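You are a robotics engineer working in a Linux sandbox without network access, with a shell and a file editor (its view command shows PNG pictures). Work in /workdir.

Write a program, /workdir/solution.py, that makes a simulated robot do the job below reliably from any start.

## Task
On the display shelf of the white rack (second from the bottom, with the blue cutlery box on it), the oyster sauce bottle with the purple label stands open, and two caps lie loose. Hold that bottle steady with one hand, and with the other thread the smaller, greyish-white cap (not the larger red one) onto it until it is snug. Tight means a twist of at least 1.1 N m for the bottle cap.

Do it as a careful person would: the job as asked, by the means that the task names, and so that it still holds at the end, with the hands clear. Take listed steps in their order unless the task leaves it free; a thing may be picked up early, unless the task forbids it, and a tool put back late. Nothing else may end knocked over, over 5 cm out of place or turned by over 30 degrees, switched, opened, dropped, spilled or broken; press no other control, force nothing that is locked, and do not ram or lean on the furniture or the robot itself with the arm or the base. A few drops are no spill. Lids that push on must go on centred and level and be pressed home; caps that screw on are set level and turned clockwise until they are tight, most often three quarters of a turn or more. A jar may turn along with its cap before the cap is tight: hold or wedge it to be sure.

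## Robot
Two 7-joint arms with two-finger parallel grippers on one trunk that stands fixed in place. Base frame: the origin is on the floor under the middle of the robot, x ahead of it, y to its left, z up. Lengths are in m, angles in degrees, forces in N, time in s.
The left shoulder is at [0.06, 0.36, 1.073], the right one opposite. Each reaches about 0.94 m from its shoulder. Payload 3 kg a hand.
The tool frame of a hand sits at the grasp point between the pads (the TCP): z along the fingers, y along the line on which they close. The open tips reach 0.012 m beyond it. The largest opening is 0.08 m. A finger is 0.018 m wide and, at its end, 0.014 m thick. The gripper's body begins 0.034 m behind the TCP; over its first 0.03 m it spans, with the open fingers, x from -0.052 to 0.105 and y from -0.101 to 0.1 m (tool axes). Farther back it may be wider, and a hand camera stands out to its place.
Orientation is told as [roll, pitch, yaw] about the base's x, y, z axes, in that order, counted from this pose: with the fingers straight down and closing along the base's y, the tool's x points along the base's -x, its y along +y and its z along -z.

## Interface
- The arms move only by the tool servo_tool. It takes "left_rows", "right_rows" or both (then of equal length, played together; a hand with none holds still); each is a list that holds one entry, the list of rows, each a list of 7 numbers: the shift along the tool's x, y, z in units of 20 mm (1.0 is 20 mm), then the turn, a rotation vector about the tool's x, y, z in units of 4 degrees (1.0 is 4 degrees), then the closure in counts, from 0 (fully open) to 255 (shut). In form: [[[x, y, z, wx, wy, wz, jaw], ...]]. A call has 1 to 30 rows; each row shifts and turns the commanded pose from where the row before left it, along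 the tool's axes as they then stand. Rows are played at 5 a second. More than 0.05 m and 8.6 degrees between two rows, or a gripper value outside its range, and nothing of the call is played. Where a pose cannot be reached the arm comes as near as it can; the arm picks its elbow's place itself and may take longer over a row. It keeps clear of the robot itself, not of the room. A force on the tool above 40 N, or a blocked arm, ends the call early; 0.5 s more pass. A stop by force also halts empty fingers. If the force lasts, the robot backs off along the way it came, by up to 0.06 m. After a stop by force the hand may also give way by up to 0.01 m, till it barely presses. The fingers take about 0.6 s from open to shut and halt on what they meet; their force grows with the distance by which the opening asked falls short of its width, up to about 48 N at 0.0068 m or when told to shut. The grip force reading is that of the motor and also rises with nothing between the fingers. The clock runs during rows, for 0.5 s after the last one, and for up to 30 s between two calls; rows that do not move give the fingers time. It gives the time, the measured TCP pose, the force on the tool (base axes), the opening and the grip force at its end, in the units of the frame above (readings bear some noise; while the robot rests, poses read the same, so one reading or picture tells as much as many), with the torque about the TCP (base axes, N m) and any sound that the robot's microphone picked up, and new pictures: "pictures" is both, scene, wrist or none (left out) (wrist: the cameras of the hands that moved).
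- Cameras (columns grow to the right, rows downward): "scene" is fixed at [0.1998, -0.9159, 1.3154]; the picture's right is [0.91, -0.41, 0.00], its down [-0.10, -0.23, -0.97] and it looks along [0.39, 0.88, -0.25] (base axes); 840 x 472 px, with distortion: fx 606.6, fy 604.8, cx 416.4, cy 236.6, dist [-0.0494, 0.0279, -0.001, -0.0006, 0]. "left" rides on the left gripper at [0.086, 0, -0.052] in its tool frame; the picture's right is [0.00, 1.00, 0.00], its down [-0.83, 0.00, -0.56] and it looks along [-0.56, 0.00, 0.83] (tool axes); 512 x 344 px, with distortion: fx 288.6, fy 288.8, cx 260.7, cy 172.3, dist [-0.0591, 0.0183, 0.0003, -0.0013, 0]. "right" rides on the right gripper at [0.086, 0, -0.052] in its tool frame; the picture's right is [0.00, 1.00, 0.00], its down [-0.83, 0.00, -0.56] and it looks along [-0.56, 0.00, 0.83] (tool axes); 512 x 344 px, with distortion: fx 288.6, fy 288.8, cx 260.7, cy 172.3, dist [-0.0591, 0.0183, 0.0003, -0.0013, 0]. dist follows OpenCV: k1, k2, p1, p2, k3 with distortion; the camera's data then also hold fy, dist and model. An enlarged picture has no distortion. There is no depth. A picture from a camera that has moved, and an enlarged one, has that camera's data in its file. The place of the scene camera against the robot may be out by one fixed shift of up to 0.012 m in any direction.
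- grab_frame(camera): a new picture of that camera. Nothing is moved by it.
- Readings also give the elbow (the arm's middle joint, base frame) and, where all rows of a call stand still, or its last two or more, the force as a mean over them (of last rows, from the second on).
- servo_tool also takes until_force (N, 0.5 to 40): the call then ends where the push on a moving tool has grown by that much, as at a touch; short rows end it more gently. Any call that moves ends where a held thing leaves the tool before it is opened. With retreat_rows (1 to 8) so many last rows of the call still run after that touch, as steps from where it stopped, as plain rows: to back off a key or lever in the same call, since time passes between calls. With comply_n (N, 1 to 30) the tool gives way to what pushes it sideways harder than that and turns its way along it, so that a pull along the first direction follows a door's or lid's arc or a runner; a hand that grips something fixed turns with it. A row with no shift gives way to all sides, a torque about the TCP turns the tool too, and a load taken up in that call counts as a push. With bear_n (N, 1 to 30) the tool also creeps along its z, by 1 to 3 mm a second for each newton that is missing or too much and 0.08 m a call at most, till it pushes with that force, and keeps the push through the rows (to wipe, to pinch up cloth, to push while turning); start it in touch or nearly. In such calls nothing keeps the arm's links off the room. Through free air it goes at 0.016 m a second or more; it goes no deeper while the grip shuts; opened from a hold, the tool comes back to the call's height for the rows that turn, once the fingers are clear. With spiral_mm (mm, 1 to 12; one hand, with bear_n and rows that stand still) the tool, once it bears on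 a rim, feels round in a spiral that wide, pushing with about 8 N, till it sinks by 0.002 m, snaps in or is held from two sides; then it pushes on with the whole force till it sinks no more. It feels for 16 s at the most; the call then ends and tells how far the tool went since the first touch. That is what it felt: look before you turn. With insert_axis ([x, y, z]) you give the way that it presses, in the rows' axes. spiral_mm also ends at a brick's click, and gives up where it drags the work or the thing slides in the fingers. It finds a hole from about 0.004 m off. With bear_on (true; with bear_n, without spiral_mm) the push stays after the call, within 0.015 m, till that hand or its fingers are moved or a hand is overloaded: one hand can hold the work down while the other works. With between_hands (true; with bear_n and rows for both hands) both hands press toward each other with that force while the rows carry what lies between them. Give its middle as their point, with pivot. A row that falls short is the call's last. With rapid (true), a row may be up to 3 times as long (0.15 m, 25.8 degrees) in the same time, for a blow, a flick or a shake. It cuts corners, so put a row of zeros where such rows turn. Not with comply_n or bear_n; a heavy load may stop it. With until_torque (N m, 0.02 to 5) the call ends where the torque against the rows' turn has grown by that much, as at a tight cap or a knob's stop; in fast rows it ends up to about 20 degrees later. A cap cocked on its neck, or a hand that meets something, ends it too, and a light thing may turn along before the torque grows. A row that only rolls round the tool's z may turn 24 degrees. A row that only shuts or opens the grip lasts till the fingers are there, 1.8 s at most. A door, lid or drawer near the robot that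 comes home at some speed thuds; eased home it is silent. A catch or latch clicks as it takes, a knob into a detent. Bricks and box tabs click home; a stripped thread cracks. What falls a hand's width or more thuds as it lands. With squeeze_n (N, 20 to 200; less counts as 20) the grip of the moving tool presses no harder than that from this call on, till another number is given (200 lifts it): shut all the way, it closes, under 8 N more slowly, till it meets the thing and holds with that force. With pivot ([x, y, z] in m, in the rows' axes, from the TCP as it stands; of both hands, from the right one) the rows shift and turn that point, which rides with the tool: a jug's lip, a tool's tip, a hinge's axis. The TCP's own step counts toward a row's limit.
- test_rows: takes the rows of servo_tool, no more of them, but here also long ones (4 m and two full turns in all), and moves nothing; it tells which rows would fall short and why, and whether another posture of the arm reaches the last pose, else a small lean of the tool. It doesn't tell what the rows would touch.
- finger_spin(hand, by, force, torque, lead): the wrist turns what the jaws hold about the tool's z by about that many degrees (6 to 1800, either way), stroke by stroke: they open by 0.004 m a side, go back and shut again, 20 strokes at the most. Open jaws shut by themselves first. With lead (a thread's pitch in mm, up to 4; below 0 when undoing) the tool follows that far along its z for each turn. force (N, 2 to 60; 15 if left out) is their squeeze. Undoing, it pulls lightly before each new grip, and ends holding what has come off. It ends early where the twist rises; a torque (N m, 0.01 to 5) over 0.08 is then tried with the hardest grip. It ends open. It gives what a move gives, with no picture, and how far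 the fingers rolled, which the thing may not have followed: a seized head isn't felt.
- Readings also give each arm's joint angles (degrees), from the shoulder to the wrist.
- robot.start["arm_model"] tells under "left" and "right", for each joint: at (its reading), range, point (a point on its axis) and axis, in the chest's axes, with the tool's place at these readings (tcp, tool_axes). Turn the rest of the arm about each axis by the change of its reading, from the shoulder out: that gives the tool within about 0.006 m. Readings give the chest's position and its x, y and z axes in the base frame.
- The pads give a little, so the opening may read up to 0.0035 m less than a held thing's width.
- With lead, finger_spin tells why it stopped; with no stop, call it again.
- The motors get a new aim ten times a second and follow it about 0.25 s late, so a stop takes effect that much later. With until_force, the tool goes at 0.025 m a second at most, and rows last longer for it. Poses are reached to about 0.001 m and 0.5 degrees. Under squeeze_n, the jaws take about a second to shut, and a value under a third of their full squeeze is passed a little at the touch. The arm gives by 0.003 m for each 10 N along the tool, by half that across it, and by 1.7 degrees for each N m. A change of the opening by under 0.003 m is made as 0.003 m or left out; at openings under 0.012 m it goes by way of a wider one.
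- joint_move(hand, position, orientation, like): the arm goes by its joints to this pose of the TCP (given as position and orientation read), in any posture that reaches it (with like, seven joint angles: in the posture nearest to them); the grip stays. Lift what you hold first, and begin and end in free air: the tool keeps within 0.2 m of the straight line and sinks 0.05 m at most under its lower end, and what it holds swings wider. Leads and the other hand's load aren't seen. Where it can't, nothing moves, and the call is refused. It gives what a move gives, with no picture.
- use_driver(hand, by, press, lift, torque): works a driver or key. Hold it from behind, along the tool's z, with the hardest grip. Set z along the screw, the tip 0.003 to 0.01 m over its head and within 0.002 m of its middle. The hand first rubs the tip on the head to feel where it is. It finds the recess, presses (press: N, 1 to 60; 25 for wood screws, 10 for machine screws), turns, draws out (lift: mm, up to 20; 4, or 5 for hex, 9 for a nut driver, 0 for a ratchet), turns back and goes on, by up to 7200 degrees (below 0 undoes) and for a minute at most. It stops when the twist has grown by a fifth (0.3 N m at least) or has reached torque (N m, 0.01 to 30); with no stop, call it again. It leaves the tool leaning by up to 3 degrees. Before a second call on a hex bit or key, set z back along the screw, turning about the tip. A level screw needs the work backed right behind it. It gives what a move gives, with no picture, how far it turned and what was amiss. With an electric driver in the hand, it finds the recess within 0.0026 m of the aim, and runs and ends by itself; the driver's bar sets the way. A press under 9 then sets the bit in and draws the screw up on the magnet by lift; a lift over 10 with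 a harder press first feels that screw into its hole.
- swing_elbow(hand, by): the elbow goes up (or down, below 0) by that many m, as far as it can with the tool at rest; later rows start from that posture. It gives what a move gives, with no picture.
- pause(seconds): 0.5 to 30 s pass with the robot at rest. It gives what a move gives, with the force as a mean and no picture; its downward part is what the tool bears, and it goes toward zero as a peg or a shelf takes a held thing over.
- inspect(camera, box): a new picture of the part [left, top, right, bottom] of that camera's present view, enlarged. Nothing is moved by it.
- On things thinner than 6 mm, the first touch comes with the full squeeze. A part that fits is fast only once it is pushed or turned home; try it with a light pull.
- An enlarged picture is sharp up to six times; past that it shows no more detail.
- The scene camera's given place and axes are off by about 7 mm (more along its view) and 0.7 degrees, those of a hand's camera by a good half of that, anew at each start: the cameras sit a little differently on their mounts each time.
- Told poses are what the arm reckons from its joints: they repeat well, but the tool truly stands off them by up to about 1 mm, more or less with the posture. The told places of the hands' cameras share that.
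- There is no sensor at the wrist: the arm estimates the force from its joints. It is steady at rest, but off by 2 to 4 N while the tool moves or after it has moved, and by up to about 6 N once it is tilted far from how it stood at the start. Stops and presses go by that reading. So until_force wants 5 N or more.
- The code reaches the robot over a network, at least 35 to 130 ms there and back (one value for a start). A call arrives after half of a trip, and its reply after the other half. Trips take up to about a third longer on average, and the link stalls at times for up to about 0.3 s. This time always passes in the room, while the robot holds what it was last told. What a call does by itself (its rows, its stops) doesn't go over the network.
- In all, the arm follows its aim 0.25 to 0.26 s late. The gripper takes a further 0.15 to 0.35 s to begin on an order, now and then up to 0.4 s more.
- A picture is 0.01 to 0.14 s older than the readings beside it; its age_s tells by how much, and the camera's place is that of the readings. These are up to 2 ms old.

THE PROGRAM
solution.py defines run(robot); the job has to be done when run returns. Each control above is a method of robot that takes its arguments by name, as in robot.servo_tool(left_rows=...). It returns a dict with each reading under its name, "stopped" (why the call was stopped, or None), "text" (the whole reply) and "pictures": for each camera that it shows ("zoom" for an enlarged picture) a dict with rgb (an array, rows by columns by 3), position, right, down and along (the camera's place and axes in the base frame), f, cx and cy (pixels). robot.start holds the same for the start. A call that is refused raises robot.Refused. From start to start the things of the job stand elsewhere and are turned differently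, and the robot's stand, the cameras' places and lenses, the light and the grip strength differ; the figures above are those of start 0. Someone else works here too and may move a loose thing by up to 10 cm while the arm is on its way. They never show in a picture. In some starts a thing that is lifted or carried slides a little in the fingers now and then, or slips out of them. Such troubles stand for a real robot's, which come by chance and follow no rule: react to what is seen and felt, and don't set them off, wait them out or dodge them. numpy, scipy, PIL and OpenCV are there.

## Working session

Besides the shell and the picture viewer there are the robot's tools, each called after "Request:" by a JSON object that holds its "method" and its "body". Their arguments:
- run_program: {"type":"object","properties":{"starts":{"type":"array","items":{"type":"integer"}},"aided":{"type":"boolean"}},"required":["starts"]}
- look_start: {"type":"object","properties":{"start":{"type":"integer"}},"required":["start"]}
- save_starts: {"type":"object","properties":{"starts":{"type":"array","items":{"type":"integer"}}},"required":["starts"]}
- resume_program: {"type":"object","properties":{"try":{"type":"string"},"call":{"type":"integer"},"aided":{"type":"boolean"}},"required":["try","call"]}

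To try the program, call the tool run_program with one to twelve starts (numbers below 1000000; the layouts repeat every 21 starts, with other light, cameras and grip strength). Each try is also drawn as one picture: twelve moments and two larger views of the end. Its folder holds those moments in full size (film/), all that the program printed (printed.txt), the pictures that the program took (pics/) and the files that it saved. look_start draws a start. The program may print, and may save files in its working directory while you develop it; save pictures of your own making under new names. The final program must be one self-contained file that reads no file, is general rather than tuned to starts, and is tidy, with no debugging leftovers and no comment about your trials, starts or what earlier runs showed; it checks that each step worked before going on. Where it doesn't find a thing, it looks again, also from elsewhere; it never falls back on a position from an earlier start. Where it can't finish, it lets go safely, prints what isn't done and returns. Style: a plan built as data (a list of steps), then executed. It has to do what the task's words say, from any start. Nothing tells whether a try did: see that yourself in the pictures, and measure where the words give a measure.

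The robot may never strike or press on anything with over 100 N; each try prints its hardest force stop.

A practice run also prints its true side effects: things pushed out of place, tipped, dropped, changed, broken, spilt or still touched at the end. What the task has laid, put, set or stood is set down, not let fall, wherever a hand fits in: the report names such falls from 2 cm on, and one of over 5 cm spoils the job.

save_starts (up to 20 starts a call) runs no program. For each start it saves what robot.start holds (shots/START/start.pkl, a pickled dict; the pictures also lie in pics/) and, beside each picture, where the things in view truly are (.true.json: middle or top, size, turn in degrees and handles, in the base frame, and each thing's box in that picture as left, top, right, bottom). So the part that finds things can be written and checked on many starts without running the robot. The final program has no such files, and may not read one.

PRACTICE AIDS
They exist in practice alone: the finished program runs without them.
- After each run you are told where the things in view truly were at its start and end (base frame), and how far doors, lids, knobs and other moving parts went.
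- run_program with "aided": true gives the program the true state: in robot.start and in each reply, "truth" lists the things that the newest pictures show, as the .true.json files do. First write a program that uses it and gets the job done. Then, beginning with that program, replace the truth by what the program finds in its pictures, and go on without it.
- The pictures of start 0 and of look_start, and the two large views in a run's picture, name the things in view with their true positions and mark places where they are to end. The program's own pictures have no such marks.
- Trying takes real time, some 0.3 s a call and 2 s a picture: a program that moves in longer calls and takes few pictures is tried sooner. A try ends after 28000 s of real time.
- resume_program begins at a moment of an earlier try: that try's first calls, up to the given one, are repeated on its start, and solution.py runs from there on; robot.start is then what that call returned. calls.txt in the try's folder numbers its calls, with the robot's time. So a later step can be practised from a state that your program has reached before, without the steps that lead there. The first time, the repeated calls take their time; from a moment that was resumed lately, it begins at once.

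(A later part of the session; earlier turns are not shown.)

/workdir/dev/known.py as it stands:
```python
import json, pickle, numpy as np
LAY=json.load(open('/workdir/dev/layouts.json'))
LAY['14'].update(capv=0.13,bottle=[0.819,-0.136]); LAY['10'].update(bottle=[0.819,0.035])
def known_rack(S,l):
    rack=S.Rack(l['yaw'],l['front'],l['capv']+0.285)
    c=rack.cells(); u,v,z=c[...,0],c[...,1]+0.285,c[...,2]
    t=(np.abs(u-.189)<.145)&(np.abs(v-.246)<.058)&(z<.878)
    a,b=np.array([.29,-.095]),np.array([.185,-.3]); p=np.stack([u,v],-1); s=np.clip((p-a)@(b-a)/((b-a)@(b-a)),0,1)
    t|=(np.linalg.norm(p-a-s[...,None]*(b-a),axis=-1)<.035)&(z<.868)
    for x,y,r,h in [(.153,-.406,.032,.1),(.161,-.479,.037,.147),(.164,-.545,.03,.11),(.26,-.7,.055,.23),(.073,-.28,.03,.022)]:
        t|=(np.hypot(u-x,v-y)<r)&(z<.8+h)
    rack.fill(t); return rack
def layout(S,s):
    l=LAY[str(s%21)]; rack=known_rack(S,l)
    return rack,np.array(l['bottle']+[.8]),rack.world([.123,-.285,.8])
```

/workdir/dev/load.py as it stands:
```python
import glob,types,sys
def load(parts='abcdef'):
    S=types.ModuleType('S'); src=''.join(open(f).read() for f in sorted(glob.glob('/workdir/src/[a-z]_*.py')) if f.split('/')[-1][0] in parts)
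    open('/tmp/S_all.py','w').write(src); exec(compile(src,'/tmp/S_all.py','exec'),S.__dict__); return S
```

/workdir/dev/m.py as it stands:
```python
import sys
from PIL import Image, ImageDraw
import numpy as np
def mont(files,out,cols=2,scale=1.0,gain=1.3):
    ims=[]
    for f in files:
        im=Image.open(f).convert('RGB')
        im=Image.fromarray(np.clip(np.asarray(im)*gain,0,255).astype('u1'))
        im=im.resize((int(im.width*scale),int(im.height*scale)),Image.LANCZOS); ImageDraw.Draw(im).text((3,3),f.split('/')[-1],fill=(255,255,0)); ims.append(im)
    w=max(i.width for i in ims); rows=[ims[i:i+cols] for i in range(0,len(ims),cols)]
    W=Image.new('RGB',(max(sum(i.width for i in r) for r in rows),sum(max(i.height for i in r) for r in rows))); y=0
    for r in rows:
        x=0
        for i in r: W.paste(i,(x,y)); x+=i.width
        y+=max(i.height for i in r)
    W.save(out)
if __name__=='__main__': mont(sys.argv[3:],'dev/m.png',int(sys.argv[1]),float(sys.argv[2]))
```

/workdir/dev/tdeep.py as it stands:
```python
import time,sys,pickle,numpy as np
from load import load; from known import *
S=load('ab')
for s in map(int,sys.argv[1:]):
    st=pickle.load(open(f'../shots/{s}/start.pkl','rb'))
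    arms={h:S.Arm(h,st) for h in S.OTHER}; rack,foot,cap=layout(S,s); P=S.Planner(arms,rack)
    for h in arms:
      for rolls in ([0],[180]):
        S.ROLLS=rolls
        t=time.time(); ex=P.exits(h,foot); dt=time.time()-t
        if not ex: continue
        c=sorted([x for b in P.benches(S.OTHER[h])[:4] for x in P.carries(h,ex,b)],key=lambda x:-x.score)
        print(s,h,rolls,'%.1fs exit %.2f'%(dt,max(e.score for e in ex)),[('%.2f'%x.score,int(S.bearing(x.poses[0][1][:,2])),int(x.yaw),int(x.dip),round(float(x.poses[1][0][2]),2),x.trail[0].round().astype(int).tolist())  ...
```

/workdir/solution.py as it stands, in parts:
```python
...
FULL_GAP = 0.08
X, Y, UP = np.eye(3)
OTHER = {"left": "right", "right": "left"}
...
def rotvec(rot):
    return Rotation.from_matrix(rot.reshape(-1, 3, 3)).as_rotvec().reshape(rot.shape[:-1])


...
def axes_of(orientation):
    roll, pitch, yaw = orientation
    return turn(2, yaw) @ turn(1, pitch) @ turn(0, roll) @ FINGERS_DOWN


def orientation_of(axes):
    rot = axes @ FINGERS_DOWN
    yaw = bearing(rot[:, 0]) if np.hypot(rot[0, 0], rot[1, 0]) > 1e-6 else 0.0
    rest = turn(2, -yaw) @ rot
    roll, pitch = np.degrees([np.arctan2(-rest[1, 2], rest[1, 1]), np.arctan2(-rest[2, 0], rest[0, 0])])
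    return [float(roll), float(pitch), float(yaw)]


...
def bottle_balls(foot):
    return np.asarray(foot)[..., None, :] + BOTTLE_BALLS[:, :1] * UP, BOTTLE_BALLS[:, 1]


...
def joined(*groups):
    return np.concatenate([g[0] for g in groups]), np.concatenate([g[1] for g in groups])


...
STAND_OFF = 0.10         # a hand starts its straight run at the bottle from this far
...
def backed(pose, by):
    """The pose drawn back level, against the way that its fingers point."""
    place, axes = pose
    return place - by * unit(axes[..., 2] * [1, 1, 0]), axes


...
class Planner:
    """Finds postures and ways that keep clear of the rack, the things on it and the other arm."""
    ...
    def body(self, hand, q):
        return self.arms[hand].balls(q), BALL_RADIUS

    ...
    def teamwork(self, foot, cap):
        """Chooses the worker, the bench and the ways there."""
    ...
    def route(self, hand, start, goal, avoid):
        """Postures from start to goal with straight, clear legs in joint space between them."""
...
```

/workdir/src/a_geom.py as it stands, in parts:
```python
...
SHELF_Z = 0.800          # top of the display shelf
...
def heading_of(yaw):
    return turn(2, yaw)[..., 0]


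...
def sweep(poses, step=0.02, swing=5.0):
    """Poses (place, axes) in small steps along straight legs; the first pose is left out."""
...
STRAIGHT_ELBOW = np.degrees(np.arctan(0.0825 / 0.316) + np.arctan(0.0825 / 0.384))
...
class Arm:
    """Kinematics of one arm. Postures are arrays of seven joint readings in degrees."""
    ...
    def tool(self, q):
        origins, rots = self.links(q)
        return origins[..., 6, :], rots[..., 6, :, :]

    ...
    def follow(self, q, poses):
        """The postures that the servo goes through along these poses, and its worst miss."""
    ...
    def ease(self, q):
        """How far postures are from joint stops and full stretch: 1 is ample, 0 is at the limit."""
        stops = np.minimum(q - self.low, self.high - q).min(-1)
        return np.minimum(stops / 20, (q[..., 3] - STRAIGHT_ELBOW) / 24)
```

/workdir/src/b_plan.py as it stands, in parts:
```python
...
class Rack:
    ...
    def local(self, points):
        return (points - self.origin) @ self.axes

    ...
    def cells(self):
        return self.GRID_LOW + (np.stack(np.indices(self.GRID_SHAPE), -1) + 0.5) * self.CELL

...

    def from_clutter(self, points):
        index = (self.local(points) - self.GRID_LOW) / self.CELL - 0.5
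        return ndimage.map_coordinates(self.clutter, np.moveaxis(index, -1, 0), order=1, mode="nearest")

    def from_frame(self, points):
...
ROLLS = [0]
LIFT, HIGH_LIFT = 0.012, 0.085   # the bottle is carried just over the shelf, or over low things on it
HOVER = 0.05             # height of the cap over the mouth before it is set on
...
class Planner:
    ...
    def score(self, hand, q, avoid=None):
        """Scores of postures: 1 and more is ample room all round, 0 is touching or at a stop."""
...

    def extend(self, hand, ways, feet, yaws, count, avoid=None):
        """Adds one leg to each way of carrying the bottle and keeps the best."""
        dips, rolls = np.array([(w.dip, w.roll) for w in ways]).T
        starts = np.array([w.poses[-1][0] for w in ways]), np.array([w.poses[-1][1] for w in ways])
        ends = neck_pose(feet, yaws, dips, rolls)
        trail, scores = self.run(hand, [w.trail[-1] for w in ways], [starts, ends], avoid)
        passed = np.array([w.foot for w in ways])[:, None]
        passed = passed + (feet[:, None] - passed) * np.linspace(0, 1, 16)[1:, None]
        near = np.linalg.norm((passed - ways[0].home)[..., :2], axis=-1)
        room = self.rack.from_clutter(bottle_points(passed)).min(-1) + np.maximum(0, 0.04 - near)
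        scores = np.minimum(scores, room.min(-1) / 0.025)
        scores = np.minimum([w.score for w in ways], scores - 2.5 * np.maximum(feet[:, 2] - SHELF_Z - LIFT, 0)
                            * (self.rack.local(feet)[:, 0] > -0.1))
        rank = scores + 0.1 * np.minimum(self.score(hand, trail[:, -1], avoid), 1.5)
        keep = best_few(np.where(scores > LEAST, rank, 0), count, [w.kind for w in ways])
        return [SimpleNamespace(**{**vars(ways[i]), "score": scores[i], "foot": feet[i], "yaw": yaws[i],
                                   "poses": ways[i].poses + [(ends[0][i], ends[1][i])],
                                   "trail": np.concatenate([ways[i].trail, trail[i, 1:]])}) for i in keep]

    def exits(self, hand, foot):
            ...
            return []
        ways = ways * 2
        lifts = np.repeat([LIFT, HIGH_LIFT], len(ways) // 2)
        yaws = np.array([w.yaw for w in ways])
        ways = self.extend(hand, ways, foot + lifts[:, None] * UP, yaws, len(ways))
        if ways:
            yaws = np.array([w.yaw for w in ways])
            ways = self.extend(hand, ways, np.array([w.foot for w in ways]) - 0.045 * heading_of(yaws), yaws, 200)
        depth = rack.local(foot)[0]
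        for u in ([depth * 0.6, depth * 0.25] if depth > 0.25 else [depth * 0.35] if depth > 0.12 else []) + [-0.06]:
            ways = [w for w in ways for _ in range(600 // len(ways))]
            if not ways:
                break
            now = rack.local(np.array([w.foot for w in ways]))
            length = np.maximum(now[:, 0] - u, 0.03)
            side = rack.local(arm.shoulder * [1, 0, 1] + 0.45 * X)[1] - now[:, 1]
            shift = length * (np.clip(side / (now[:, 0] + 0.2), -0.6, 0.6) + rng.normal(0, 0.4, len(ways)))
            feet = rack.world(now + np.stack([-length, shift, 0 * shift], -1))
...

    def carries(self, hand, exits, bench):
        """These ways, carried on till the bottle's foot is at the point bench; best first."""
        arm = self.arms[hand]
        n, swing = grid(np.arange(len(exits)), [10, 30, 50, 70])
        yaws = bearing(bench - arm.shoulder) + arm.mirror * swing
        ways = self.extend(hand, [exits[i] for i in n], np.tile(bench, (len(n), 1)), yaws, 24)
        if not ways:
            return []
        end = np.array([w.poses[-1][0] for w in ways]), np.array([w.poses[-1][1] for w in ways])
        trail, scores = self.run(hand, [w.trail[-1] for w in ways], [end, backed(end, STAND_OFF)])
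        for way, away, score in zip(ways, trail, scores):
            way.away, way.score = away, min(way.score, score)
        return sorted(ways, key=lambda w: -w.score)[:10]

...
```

Request:
{"method": "run_program", "body": {"starts": [0], "aided": true}}

```text
start 0: the program ran to its end; ended at 80 s after 62 calls; force stops 0; side effects: none; picture: runs/005_start0/film.png
truly, at the start (base frame, m): oyster sauce bottle middle [0.799, 0.056, 0.89], turned 28.0 degrees; magnetic price tag middle [0.747, -0.154, 1.215], turned -90.0 degrees; magnetic price tag middle [0.747, -0.34, 1.215], turned -90.0 degrees; oyster sauce bottle middle [0.833, -0.221, 1.326], turned -89.0 degrees; oyster sauce bottle middle [0.836, -0.108, 1.326], turned -100.0 degrees; sugar jar middle [0.838, -0.341, 1.283], turned -88.0 degrees; magnetic price tag middle [0.747, -0.458, 1.215], turned -90.0 degrees; jar lid middle [0.838, -0.341, 1.324], turned -88.0 degrees; bottle cap middle [0.833, -0.221, 1.413], turned -89.0 degrees; bottle cap middle [0.836, -0.108, 1.413], turned -100.0 degrees; rice vinegar bottle middle [0.834, 0.01, 1.357], turned -77.0 degrees; msg seasoning jar middle [0.833, -0.458, 1.307], turned -85.0 degrees; oyster sauce bottle middle [0.945, -0.104, 1.326], turned -90.0 degrees; sugar jar middle [0.948, -0.338, 1.283], turned -90.0 degrees; jar lid middle [0.833, -0.458, 1.368], turned -85.0 degrees; jar lid middle [0.948, -0.338, 1.324], turned -90.0 degrees
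truly, at the end (base frame, m): oyster sauce bottle middle [0.799, 0.056, 0.89], turned 28.0 degrees; magnetic price tag middle [0.747, 0.25, 1.215], turned -90.0 degrees; magnetic price tag middle [0.747, 0.132, 1.215], turned -90.0 degrees; magnetic price tag middle [0.747, 0.014, 1.215], turned -90.0 degrees; light soy sauce bottle middle [0.835, 0.246, 1.357], turned -77.0 degrees; magnetic price tag middle [0.747, -0.576, 1.215], turned -90.0 degrees; dark soy sauce bottle middle [0.838, 0.134, 1.357], turned -89.0 degrees
 jm dev [ 1.9  0.1 -1.7 -0.  -0.4  0.   0.2] t 2.6 None
 jm dev [ 2.8  0.  -2.6  0.1 -0.7 -0.2  0.7] t 5.1 None
 jm dev [ 1.5  0.  -1.5 -0.   0.1 -0.1  0. ] t 6.9 None
 jm dev [ 0.7  0.1 -0.8 -0.   0.2  0.2  0.2] t 8.6 None
 jm dev [-0.2  0.   0.3  0.  -0.1  0.  -0.3] t 11.1 None
 jm dev [-0.8 -0.3  1.2  0.1 -0.2 -0.3 -0.8] t 12.8 None
 jm dev [-2.2 -1.5  4.  -0.4 -2.2 -1.2 -2. ] t 28.3 None
 jm dev [-1.5 -2.4  5.5 -0.7 -4.  -1.8 -2. ] t 30.1 None
 jm dev [-1.5 -2.1  3.6 -0.2 -3.  -1.8 -0.5] t 45.1 None
 jm dev [ 0.5  0.2 -0.6 -0.2  0.6  0.3  0.1] t 61.5 None
 jm dev [ 0.1  0.   0.5 -0.4  3.2 -0.1 -3.1] t 63.7 None
 jm dev [ 0.1  0.2  0.3 -0.1  0.8 -0.2 -0.9] t 65.9 None
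```

```bash
cd /workdir/dev; cat > ns2.py <<'E'
import pickle,sys,numpy as np
from load import load
S=load('ab'); st=pickle.load(open('../shots/0/start.pkl','rb'))
np.set_printoptions(suppress=True,linewidth=200)
for tag,h,q0,q1,rows in pickle.load(open(sys.argv[1],'rb')):
    arm=S.Arm(h,st); tr,_=arm.follow(q0,S.sweep([arm.tool(q0),arm.tool(q1)],0.005,2))
    d=q1-tr[-1]
    print(tag,q0.round().astype(int),'->',q1.round().astype(int),'dev',d.round(1) if np.abs(d).max()>.6 else '-')
E
python3 ns2.py ../runs/005_start0/log.pkl
```

```text
astill [-76  50 -19  85 155  45  49] -> [-76  50 -19  85 155  45  49] dev -
astill [-76  50 -19  85 155  45  49] -> [-76  50 -19  85 155  45  49] dev -
aout [-76  50 -19  85 155  45  49] -> [-76  44 -19  96 152  51  48] dev -
aout [-76  44 -19  96 152  51  48] -> [-76  38 -19 106 148  57  46] dev -
aout [-76  38 -19 106 148  57  46] -> [-76  33 -20 115 145  61  45] dev -
aout [-76  33 -20 115 145  61  45] -> [-77  29 -20 123 141  66  44] dev -
aout [-77  29 -20 123 141  66  44] -> [-77  25 -22 130 136  70  43] dev -
ain [-77  25 -22 130 136  70  43] -> [-77  29 -20 122 140  66  44] dev -
ain [-77  29 -20 122 140  66  44] -> [-76  33 -20 115 144  62  46] dev -
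ain [-76  33 -20 115 144  62  46] -> [-76  38 -19 106 148  57  47] dev -
ain [-76  38 -19 106 148  57  47] -> [-76  43 -19  97 152  51  48] dev -
ain [-76  43 -19  97 152  51  48] -> [-76  50 -18  85 154  45  49] dev -
bstill [-22  81 -60  46 134  26  99] -> [-22  81 -59  46 134  26  99] dev -
bstill [-22  81 -59  46 134  26  99] -> [-22  81 -59  46 134  26  99] dev -
bout [-22  81 -59  46 134  26  99] -> [-13  70 -57  68 141  35  83] dev [-0.4 -0.5  0.9 -0.1 -0.4 -0.4 -0.5]
bout [-13  70 -57  68 141  35  83] -> [ -8  63 -57  83 142  42  75] dev [-0.4 -0.5  0.8 -0.1 -0.4 -0.4 -0.5]
bout [ -8  63 -57  83 142  42  75] -> [ -3  58 -59  95 142  49  69] dev [ 0.6  0.7 -0.9  0.1  0.4  0.5  0.6]
bout [ -3  58 -59  95 142  49  69] -> [  0  52 -60 104 141  55  64] dev -
bout [  0  52 -60 104 141  55  64] -> [  4  47 -63 114 139  60  60] dev -
bin [  4  47 -63 114 139  60  60] -> [  1  52 -61 105 140  55  65] dev -
bin [  1  52 -61 105 140  55  65] -> [ -3  57 -58  95 141  49  69] dev -
bin [ -3  57 -58  95 141  49  69] -> [ -8  63 -58  83 141  43  76] dev -
bin [ -8  63 -58  83 141  43  76] -> [-13  70 -56  68 139  35  84] dev [-0.3 -0.4  0.7 -0.1 -0.4 -0.3 -0.4]
bin [-13  70 -56  68 139  35  84] -> [-22  79 -57  47 132  26  98] dev [-0.3 -0.3  0.8 -0.1 -0.6 -0.3 -0.3]
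cstill [-22  68 -56  70  97  18 110] -> [-22  68 -56  70  97  18 110] dev -
cstill [-22  68 -56  70  97  18 110] -> [-22  68 -56  70  97  18 110] dev -
cout [-22  68 -56  70  97  18 110] -> [-17  59 -54  81 108  18  91] dev [-0.4 -0.5  0.8 -0.1 -0.4 -0.5 -0.3]
cout [-17  59 -54  81 108  18  91] -> [-13  52 -54  92 117  20  75] dev [-0.4 -0.4  0.6 -0.1 -0.2 -0.4 -0.3]
cout [-13  52 -54  92 117  20  75] -> [ -7  46 -58 102 123  23  65] dev [ 0.5  0.5 -0.7  0.1  0.1  0.5  0.5]
cout [ -7  46 -58 102 123  23  65] -> [ -2  40 -61 111 127  26  56] dev -
cout [ -2  40 -61 111 127  26  56] -> [  3  34 -65 119 128  29  49] dev -
cin [  3  34 -65 119 128  29  49] -> [ -2  39 -61 112 126  27  56] dev -
cin [ -2  39 -61 112 126  27  56] -> [ -7  45 -58 103 123  24  63] dev -
cin [ -7  45 -58 103 123  24  63] -> [-12  50 -55  94 118  21  73] dev -
cin [-12  50 -55  94 118  21  73] -> [-16  56 -54  85 111  19  85] dev [ 0.5  0.5 -0.8  0.1  0.3  0.5  0.3]
cin [-16  56 -54  85 111  19  85] -> [-20  63 -54  75 100  17 101] dev [-0.3 -0.4  0.6 -0.  -0.4 -0.4 -0.1]
cin [-20  63 -54  75 100  17 101] -> [-22  67 -54  70  96  17 109] dev -
dstill [-100   86   77  103   -4  -22   89] -> [-100   86   77  103   -4  -22   89] dev -
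dstill [-100   86   77  103   -4  -22   89] -> [-100   86   77  103   -4  -22   89] dev -
dout [-100   86   77  103   -4  -22   89] -> [-107   86   78  113   -5  -22   88] dev -
dout [-107   86   78  113   -5  -22   88] -> [-114   86   78  121   -7  -21   87] dev -
dout [-114   86   78  121   -7  -21   87] -> [-120   86   78  129   -8  -20   87] dev -
dout [-120   86   78  129   -8  -20   87] -> [-126   85   78  136   -9  -18   86] dev -
dout [-126   85   78  136   -9  -18   86] -> [-133   85   78  143  -10  -15   84] dev -
din [-133   85   78  143  -10  -15   84] -> [-127   86   78  137   -8  -17   85] dev -
din [-127   86   78  137   -8  -17   85] -> [-121   86   78  130   -7  -19   86] dev -
din [-121   86   78  130   -7  -19   86] -> [-115   86   78  123   -6  -21   86] dev -
din [-115   86   78  123   -6  -21   86] -> [-109   86   78  116   -4  -21   86] dev -
din [-109   86   78  116   -4  -21   86] -> [-103   87   78  107   -3  -22   87] dev -
din [-103   87   78  107   -3  -22   87] -> [-100   87   78  103   -3  -22   87] dev -
```

```bash
cd /workdir/src; python3 - <<'E'
s=open('b_plan.py').read()
a=s.index("        depth = rack.local(foot)[0]\n"); b=s.index("    def carries(self")
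new='''        fields = {lift: rack.way_out(lift) for lift in (LIFT, HIGH_LIFT)}
        out = []
        for _ in range(7):
            out += [w for w in ways if rack.local(w.foot)[0] < OVER_EDGE]
            ways = [w for w in ways if rack.local(w.foot)[0] >= OVER_EDGE]
            if not ways:
                break
            ways = ways * (600 // len(ways))
            now = np.array([w.foot for w in ways])
            tries = now[:, None] + heading_of(rng.uniform(0, 360, (len(now), 6))) * rng.uniform(0.05, 0.17, (len(now), 6, 1))
            high = now[:, 2:] > SHELF_Z + 2 * LIFT
            left = np.where(high, rack.sample(fields[HIGH_LIFT], tries), rack.sample(fields[LIFT], tries))
            feet = tries[np.arange(len(now)), left.argmin(-1)]
            swing = np.linalg.norm(feet - now, axis=-1) * rng.uniform(-40, 300, len(now))
            ways = self.extend(hand, ways, feet, np.array([w.yaw for w in ways]) + arm.mirror * swing, 80,
                               left.min(-1))
        return sorted(out, key=lambda w: -min(w.score, 0.9) + 0.03 * len(w.poses))[:80]

'''
s=s[:a]+new+s[b:]
s=s.replace("def extend(self, hand, ways, feet, yaws, count, avoid=None):","def extend(self, hand, ways, feet, yaws, count, to_go=0.0):")
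s=s.replace("[starts, ends], avoid)","[starts, ends])")
s=s.replace("rank = scores + 0.1 * np.minimum(self.score(hand, trail[:, -1], avoid), 1.5)","rank = 2 + np.minimum(scores, 0.9) + 0.15 * np.minimum(self.score(hand, trail[:, -1]), 1.5) - 1.5 * to_go")
s=s.replace("LIFT, HIGH_LIFT = 0.012, 0.085","OVER_EDGE = -0.04\nLIFT, HIGH_LIFT = 0.012, 0.085")
s=s.replace('''    def from_clutter(self, points):
        index = (self.local(points) - self.GRID_LOW) / self.CELL - 0.5
        return ndimage.map_coordinates(self.clutter, np.moveaxis(index, -1, 0), order=1, mode="nearest")
''','''    def sample(self, field, points):
        index = (self.local(points) - self.GRID_LOW) / self.CELL - 0.5
        return ndimage.map_coordinates(field, np.moveaxis(index, -1, 0)[:field.ndim], order=1, mode="nearest")

    def from_clutter(self, points):
        return self.sample(self.clutter, points)

    def way_out(self, lift):
        """For each place on the shelf, how far a bottle lifted by so much has to go to leave it."""
        room = self.clutter[:, :, int(lift / self.CELL)]
        cost = self.CELL * np.where(room > 0.04, 1, np.where(room > 0.03, 2, 12))
        goal = self.cells()[:, :, 0, 0] < OVER_EDGE - 0.03
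        left = np.where(goal, 0, 9.0)
        for _ in range(sum(left.shape)):
            straight = ndimage.minimum_filter(left, footprint=[[0, 1, 0], [1, 0, 1], [0, 1, 0]]) + cost
            left = np.minimum.reduce([left, straight, ndimage.minimum_filter(left, 3) + 1.41 * cost])
        return left
''')
open('b_plan.py','w').write(s)
s=open('a_geom.py').read()
s=s.replace("stops / 20, (q[..., 3] - STRAIGHT_ELBOW) / 24","stops / 14, (q[..., 3] - STRAIGHT_ELBOW) / 22")
open('a_geom.py','w').write(s)
E
cd ../dev; python3 tdeep.py 8 9 10 14 15 18 19
```

```text
8 left [0] 1.1s exit 1.02 [('1.02', -26, -123, 20, 0.98, [41, 83, -65, 47, 138, 28, 101])]
8 left [180] 1.1s exit 1.02 [('1.02', -26, -123, 20, 0.98, [41, 83, -65, 47, 138, 28, -79])]
9 right [0] 1.2s exit 1.12 [('0.86', -24, 86, 20, 0.98, [34, 73, -63, 73, 147, 6, 95])]
9 right [180] 1.0s exit 0.99 [('0.76', -18, 109, 20, 0.98, [37, 75, -68, 79, 149, 17, -85])]
10 left [0] 1.0s exit 0.88 [('0.57', -17, -107, 30, 0.98, [64, 62, -51, 78, 117, 10, 107])]
10 left [180] 1.2s exit 0.98 [('-0.27', -23, -127, 20, 0.98, [70, 68, -63, 82, 151, 23, -97])]
10 right [0] 1.2s exit 0.89 [('0.74', 27, 87, 30, 0.98, [63, 64, -49, 71, 114, 16, 107])]
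10 right [180] 1.2s exit 0.93 [('0.89', 27, 107, 20, 0.98, [66, 68, -56, 71, 147, 17, -97])]
14 left [0] 1.1s exit 0.26 []
14 left [180] 1.1s exit 0.42 []
14 right [0] 1.1s exit 0.72 [('0.46', 40, 117, 10, 0.98, [-40, 93, 87, 101, 18, -22, 71])]
14 right [180] 1.1s exit 0.74 [('0.64', 22, 117, 20, 0.98, [-106, -76, 105, 97, 155, 40, -91])]
15 left [0] 1.2s exit 0.91 [('0.44', -30, -96, 30, 0.98, [-110, -66, 124, 75, 119, 19, 107])]
15 left [180] 1.2s exit 0.90 [('0.35', -12, -96, 30, 0.98, [69, 66, -48, 76, 71, 0, -19])]
15 right [0] 1.1s exit 0.63 [('0.50', 45, 112, 10, 0.98, [-35, 87, 79, 103, -1, -22, 95])]
15 right [180] 1.2s exit 0.65 [('0.58', 27, 72, 20, 0.98, [-39, 87, 81, 93, -152, 27, 71])]
18 left [180] 1.2s exit 0.23 []
18 right [0] 1.2s exit 0.54 [('0.46', 42, 107, 10, 0.98, [-26, 89, 85, 80, 28, -13, 65])]
18 right [180] 1.1s exit 0.59 [('0.56', 0, 107, 20, 0.98, [53, 67, -46, 80, 27, -16, 23])]
19 right [0] 1.2s exit 0.71 [('0.46', 56, 103, 0, 0.98, [-16, 80, 59, 50, 55, 33, 59])]
19 right [180] 1.1s exit 0.74 [('0.55', 56, 103, 20, 0.98, [-18, 82, 66, 53, 3, 25, -79])]
```

```bash
cd /workdir/src; cat > d_move.py <<'E'


# ---------------------------------------------------------------- driving the robot
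class Hands:
    """The robot's controls, with the newest readings and each gripper's present order."""

    def __init__(self, robot):
        self.robot = robot
        self.now = dict(robot.start)
        self.jaw = {"left": 0, "right": 0}

    def call(self, control, **arguments):
        reply = getattr(self.robot, control)(**arguments)
        self.now.update(reply)
        return reply

    def pose(self, hand):
        return np.array(self.now[hand + "_position"]), axes_of(self.now[hand + "_orientation"])

    def posture(self, hand):
        return np.array(self.now[hand + "_joint angles"])

    def gap(self, hand):
        return self.now[hand + "_finger_gap"]

    def force(self, hand):
        return np.array(self.now[hand + "_contact_force"])

    def play(self, hand, rows, **options):
        rows = [[float(value) for value in row] + [self.jaw[hand]] for row in rows]
        return self.call("servo_tool", **{hand + "_rows": [rows]}, **options)

    def move(self, hand, poses, step=0.02, swing=5.0, **options):
        """Moves the tool through poses in straight legs; tells why it was stopped, if it was."""
        trail = [self.pose(hand)]
        trail += sweep(trail + list(poses), step, swing)
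        rows = [np.concatenate([r0.T @ (p1 - p0) / 0.02, np.degrees(rotvec(r0.T @ r1)) / 4])
                for (p0, r0), (p1, r1) in zip(trail, trail[1:])]
        for first in range(0, len(rows), 30):
            stopped = self.play(hand, rows[first:first + 30], **options)["stopped"]
            if stopped:
                return stopped
        return None

    def rest(self, hand, rows=2, **options):
        return self.play(hand, np.zeros((rows, 6)), **options)

    def open(self, hand, gap=FULL_GAP):
        self.jaw[hand] = int(round(255 * (1 - gap / FULL_GAP)))
        self.rest(hand, 3)

    def shut(self, hand, squeeze=200):
        self.jaw[hand] = 255
        self.rest(hand, 5, squeeze_n=squeeze)
        return self.gap(hand)

    def jump(self, arm, q):
        """Goes by the joints to posture q, in short legs so that the way stays as planned."""
        start = self.posture(arm.hand)
        count = int(np.abs(q - start).max() / 50) + 1
        for k in range(1, count + 1):
            like = start + (q - start) * k / count
            place, axes = arm.tool(like)
            reply = self.call("joint_move", hand=arm.hand, position=place.tolist(),
                              orientation=orientation_of(axes), like=like.tolist())
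            if reply["stopped"]:
                return reply["stopped"]
        return None
E
cd ../dev; cat > exp_common.py <<'E'

# ======== dev only
import json, pickle, sys
sys.path.insert(0,'/workdir/dev')
np.set_printoptions(suppress=True,linewidth=200,precision=4)
E
python3 - <<'E'
import json
from known import LAY
k=open('known.py').read().split("def known_rack")[1]
open('exp_common.py','a').write("LAY=%r\n"%LAY+"def known_rack"+k+'''
class _S: pass
S=_S(); S.Rack=Rack
def find_layout(st):
    b=[t for t in st['truth'] if t['name']=='oyster sauce bottle' and t['centre'][2]<1][0]['centre']
    return min(LAY,key=lambda s:np.hypot(*(np.array(LAY[s].get('bottle',[9,9]))-b[:2])))
def truth(H,name):
    t=[t for t in H.now.get('truth',[]) if t['name']==name and t['centre'][2]<1.2]
    return t[0] if t else None
def tr(H,tag):
    b,c=truth(H,'oyster sauce bottle'),truth(H,'bottle cap')
    print('  [%s] t=%.0f'%(tag,H.now['clock']),'bottle',b and (b['centre'],b['yaw'],b['tilt']),'cap',c and (c['centre'],c['yaw'],c['tilt']))
''')
E
cat > exp1.py <<'E'
def run(robot):
    H=Hands(robot); st=robot.start; arms={h:Arm(h,st) for h in OTHER}
    rack,foot,cap=layout(S,int(find_layout(st))); P=Planner(arms,rack); T=P.teamwork(foot,cap)
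    A,B=T.worker,T.holder; c=T.carry
    print(A,T.score,T.bench,'dip',c.dip,'cap dip',T.cap.dip)
    def show(tag,h,q=None):
        print(tag,H.pose(h)[0],'gap',H.gap(h),'grip',H.now[h+'_grip_force'],'F',H.force(h),'T',H.now[h+'_torque'],H.now['stopped'],'' if q is None else 'qdev %.1f'%np.abs(H.posture(h)-q).max())
    def transit(h,q,extra=None):
        avoid=P.body(OTHER[h],H.posture(OTHER[h]))
        if extra: avoid=joined(avoid,extra)
        for v in P.route(h,H.posture(h),q,avoid)[1:]: 
            r=H.jump(arms[h],v)
            if r: print('STOP',r)
        show('transit',h,q)
    def pic(cam,tag):
        H.call('grab_frame',camera=cam); tr(H,tag)
    def zoom(cam,p,size):
        f=H.call('grab_frame',camera=cam)['pictures'][cam]; d=p-f['position']; z=d@f['along']
        u,v=f['cx']+f['f']*d@f['right']/z,f['cy']+f['f']*d@f['down']/z; r=size*f['f']/z; h,w=f['rgb'].shape[:2]
        try: H.call('inspect',camera=cam,box=[int(max(0,u-r)),int(max(0,v-r)),int(min(w,u+r)),int(min(h,v+r))])
        except robot.Refused as e: print(e)
    zoom('scene',foot+.09*UP,.11)
    transit(B,T.hold.away[-1]); transit(A,c.trail[-1])
    H.move(A,c.poses[:1:-1]); show('pre',A); pic(A,'pre')
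    b=truth(H,'oyster sauce bottle'); 
    if b and np.linalg.norm(np.array(b['centre'][:2])-foot[:2])>.003: print('BOTTLE MOVED'); return
    H.move(A,[c.poses[1],c.poses[0]],step=.01); show('at',A,c.trail[0]); pic(A,'at')
    H.shut(A); show('shut',A); pic(A,'shut')
    H.move(A,[c.poses[1]],step=.005); show('lift',A); pic(A,'lift')
    H.move(A,c.poses[2:]); show('bench',A,c.trail[-1]); pic(A,'bench'); pic(B,'bench')
    H.move(B,[T.hold.pose],step=.01); show('B at',B,T.hold.q)
    H.shut(B); show('B shut',B); show('A',A); pic(A,'both')
    H.open(A); show('B alone',B); H.move(A,[backed(c.poses[-1],STAND_OFF)]); pic(A,'released')
    bb=bottle_balls(T.bench)
    w=T.cap
    transit(A,w.trail[-1],bb); H.move(A,w.poses[-2:0:-1]); pic(A,'over cap')
    t=truth(H,'bottle cap')
    if t and np.linalg.norm(np.array(t['centre'][:2])-cap[:2])>.003: print('CAP MOVED'); return
    H.move(A,[w.poses[0]],step=.01); H.shut(A,20); show('cap',A); pic(A,'cap shut')
    H.move(A,w.poses[1:]); pic(A,'cap out'); show('cap out',A,w.trail[-1])
    transit(A,T.screw.q,bb); pic(A,'hover'); zoom(A,T.bench+.19*UP,.05); zoom('scene',T.bench+.17*UP,.1)
    print('calls so far; A',A,'bench',T.bench.tolist(), 'carry end',c.trail[-1].tolist())
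E
cd ..; cat > dev/mk.sh <<'E'
#!/bin/bash
# usage: mk.sh expfile
cd /workdir; cat src/[a-d]_*.py dev/exp_common.py dev/$1 > solution.py
E
chmod +x dev/mk.sh; dev/mk.sh exp1.py
```

```text
(no output)
```

Request:
{"method": "run_program", "body": {"starts": [5], "aided": true}}

```text
start 5: the program ran to its end; ended at 63 s after 45 calls; force stops 0; side effects: oyster/cap is still touched; picture: runs/006_start5/film.png
truly, at the start (base frame, m): oyster sauce bottle middle [0.859, -0.056, 0.89], turned 44.0 degrees; magnetic price tag middle [0.647, -0.254, 1.215], turned -90.0 degrees; magnetic price tag middle [0.647, 0.15, 1.215], turned -90.0 degrees; magnetic price tag middle [0.647, -0.086, 1.215], turned -90.0 degrees; magnetic price tag middle [0.647, 0.032, 1.215], turned -90.0 degrees; magnetic price tag middle [0.647, -0.44, 1.215], turned -90.0 degrees; oyster sauce bottle middle [0.736, -0.208, 1.326], turned -100.0 degrees; oyster sauce bottle middle [0.733, -0.321, 1.326], turned -89.0 degrees; sugar jar middle [0.738, -0.441, 1.283], turned -88.0 degrees; rice vinegar bottle middle [0.734, -0.09, 1.357], turned -77.0 degrees; light soy sauce bottle middle [0.735, 0.146, 1.357], turned -77.0 degrees; dark soy sauce bottle middle [0.738, 0.034, 1.357], turned -89.0 degrees; magnetic price tag middle [0.647, -0.558, 1.215], turned -90.0 degrees; sugar jar middle [0.848, -0.438, 1.283], turned -90.0 degrees; rice vinegar bottle middle [0.842, -0.09, 1.357], turned -87.0 degrees; jar lid middle [0.848, -0.438, 1.324], turned -90.0 degrees
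truly, at the end (base frame, m): oyster sauce bottle middle [0.859, -0.056, 0.89], turned 44.0 degrees; bottle cap middle [0.45, 0.1, 1.064], turned 18.0 degrees; magnetic price tag middle [0.647, 0.15, 1.215], turned -90.0 degrees; magnetic price tag middle [0.647, 0.032, 1.215], turned -90.0 degrees; magnetic price tag middle [0.647, -0.086, 1.215], turned -90.0 degrees; light soy sauce bottle middle [0.735, 0.146, 1.357], turned -77.0 degrees; dark soy sauce bottle middle [0.738, 0.034, 1.357], turned -89.0 degrees; display cutlery box lid middle [0.836, 0.175, 0.868], turned to -0.0 degrees (shut 0.0, open 110.0); cutlery box middle [0.836, 0.176, 0.831], turned -86.0 degrees; rice vinegar bottle middle [0.734, -0.09, 1.357], turned -77.0 degrees; magnetic price tag middle [0.647, -0.254, 1.215], turned -90.0 degrees
truly, parts that move: display cutlery box lid turns from 0 (shut) to 110 (open) degrees: -0 at the start, -0 to -0 on the way, -0 at the end
056, 0.89], 44.0, 0) cap ([0.77, -0.07, 0.807], -90.0, 0)
shut [ 0.746  -0.0766  0.9771] gap 0.0 grip 32.8 F [-1.1  0.2 -0.8] T [-0.14, 0.04, -0.1] None 
  [shut] t=25 bottle ([0.859, -0.056, 0.89], 44.0, 0) cap ([0.77, -0.07, 0.807], -90.0, 0)
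lift [ 0.7482 -0.0766  0.9758] gap 0.0 grip 32.7 F [ 0.4  0.1 -0.8] T [-0.19, 0.1, 0.03] stopped in row 2 (right hand): the arm was blocked; the commanded pose is now the measured one 
  [lift] t=26 bottle ([0.859, -0.056, 0.89], 44.0, 0) cap ([0.77, -0.07, 0.807], -90.0, 0)
bench [ 0.7568 -0.0765  0.9721] gap 0.0 grip 32.7 F [-1.2  2.4  1. ] T [-0.41, 0.11, -0.19] stopped in row 3 (right hand): the arm was blocked; the commanded pose is now the measured one qdev 37.1
  [bench] t=27 bottle ([0.859, -0.056, 0.89], 44.0, 0) cap ([0.77, -0.07, 0.807], -90.0, 0)
  [bench] t=27 bottle ([0.859, -0.056, 0.89], 44.0, 0) cap ([0.77, -0.07, 0.807], -90.0, 0)
B at [0.4497 0.1027 0.9001] gap 0.08 grip 0.1 F [-2.7  1.3 -1.6] T [-0.23, 0.05, -0.19] None qdev 4.9
B shut [0.4497 0.1025 0.9001] gap 0.0 grip 31.4 F [-2.7  1.4 -1.7] T [-0.24, 0.05, -0.19] None 
A [ 0.7566 -0.0766  0.972 ] gap 0.0 grip 32.8 F [-1.1  2.5  1. ] T [-0.41, 0.08, -0.19] None 
  [both] t=32 bottle ([0.859, -0.056, 0.89], 44.0, 0) cap ([0.77, -0.07, 0.807], -90.0, 0)
B alone [0.4497 0.1026 0.9   ] gap 0.0 grip 31.6 F [-2.3  1.8 -1.3] T [-0.21, 0.05, -0.22] None 
  [released] t=38 bottle ([0.859, -0.056, 0.89], 44.0, 0) cap ([0.77, -0.07, 0.807], -90.0, 0)
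transit [ 0.517  -0.0701  0.9296] gap 0.0796 grip 0.1 F [ 0.7 -0.1 -2.1] T [-0.19, 0.04, 0.07] None qdev 4.2
  [over cap] t=48 bottle ([0.859, -0.056, 0.89], 44.0, 0) cap ([0.77, -0.07, 0.807], -90.0, 0)
cap [ 0.77   -0.0693  0.8145] gap 0.0375 grip 16.7 F [ 2.5  1.4 -0.6] T [-0.33, 0.24, 0.02] None 
  [cap shut] t=53 bottle ([0.859, -0.056, 0.89], 44.0, 0) cap ([0.77, -0.069, 0.807], -90.0, 0)
  [cap out] t=58 bottle ([0.859, -0.056, 0.89], 44.0, 0) cap ([0.517, -0.069, 0.922], -90.0, 0)
cap out [ 0.5169 -0.0695  0.9294] gap 0.0375 grip 17.4 F [ 1.4  0.8 -2.4] T [0.0, 0.28, 0.13] None qdev 2.6
transit [0.4498 0.1    1.0711] gap 0.0375 grip 16.7 F [ 2.1 -0.3  0.4] T [0.0, 0.34, -0.02] None qdev 2.8
  [hover] t=62 bottle ([0.859, -0.056, 0.89], 44.0, 0) cap ([0.45, 0.1, 1.064], 18.0, 0)
calls so far; A right bench [0.44999999999999996, 0.10000000000000003, 0.84] carry end [19.873668989783653, 10.435496457963703, 19.399667265498866, 137.2724090121414, 133.35464098232626, 63.62597617900096, 20.649053415208027]
```

```bash
cd /workdir; head -9 runs/006_start5/printed.txt | cut -c1-260; ls runs/006_start5/pics | grep png | tr '\n' ' '; python3 dev/m.py 3 1 $(ls runs/006_start5/pics/*zoom*.png | head -1) $(ls runs/006_start5/pics/*right.png | sed -n '2p;3p') runs/006_start5/film/0[45]*
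```

```text
right 0.8309539311427366 [0.45 0.1  0.84] dip 0 cap dip 90
transit [0.4389 0.2021 0.8999] gap 0.08 grip 0.0 F [-3.4  0.8 -0.9] T [-0.11, -0.06, -0.09] None qdev 3.6
transit [0.4498 0.0965 1.0102] gap 0.08 grip 0.0 F [ 0.8 -1.  -0.3] T [-0.31, 0.19, 0.04] None qdev 2.5
pre [ 0.7427 -0.0769  0.978 ] gap 0.08 grip 0.2 F [-1.   0.5  0. ] T [-0.21, 0.14, -0.1] stopped in row 22 (right hand): the arm was blocked; the commanded pose is now the measured one 
  [pre] t=21 bottle ([0.859, -0.056, 0.89], 44.0, 0) cap ([0.77, -0.07, 0.807], -90.0, 0)
at [ 0.746  -0.0766  0.9772] gap 0.08 grip 0.2 F [-1.   0.  -0.8] T [-0.14, 0.03, -0.09] stopped in row 2 (right hand): the arm was blocked (forearm on something outside); the commanded pose is now the measured one qdev 24.7
  [at] t=22 bottle ([0.859, -0.056, 0.89], 44.0, 0) cap ([0.77, -0.07, 0.807], -90.0, 0)
shut [ 0.746  -0.0766  0.9771] gap 0.0 grip 32.8 F [-1.1  0.2 -0.8] T [-0.14, 0.04, -0.1] None 
  [shut] t=25 bottle ([0.859, -0.056, 0.89], 44.0, 0) cap ([0.77, -0.07, 0.807], -90.0, 0)
000_left.png 000_right.png 000_scene.png 001_scene.png 002_zoom.png 015_right.png 017_right.png 019_right.png 021_right.png 024_right.png 025_left.png 029_right.png 033_right.png 039_right.png 043_right.png 046_right.png 050_right.png 052_right.png 053_zoom.png 054_scene.png 055_zoom.png 
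```

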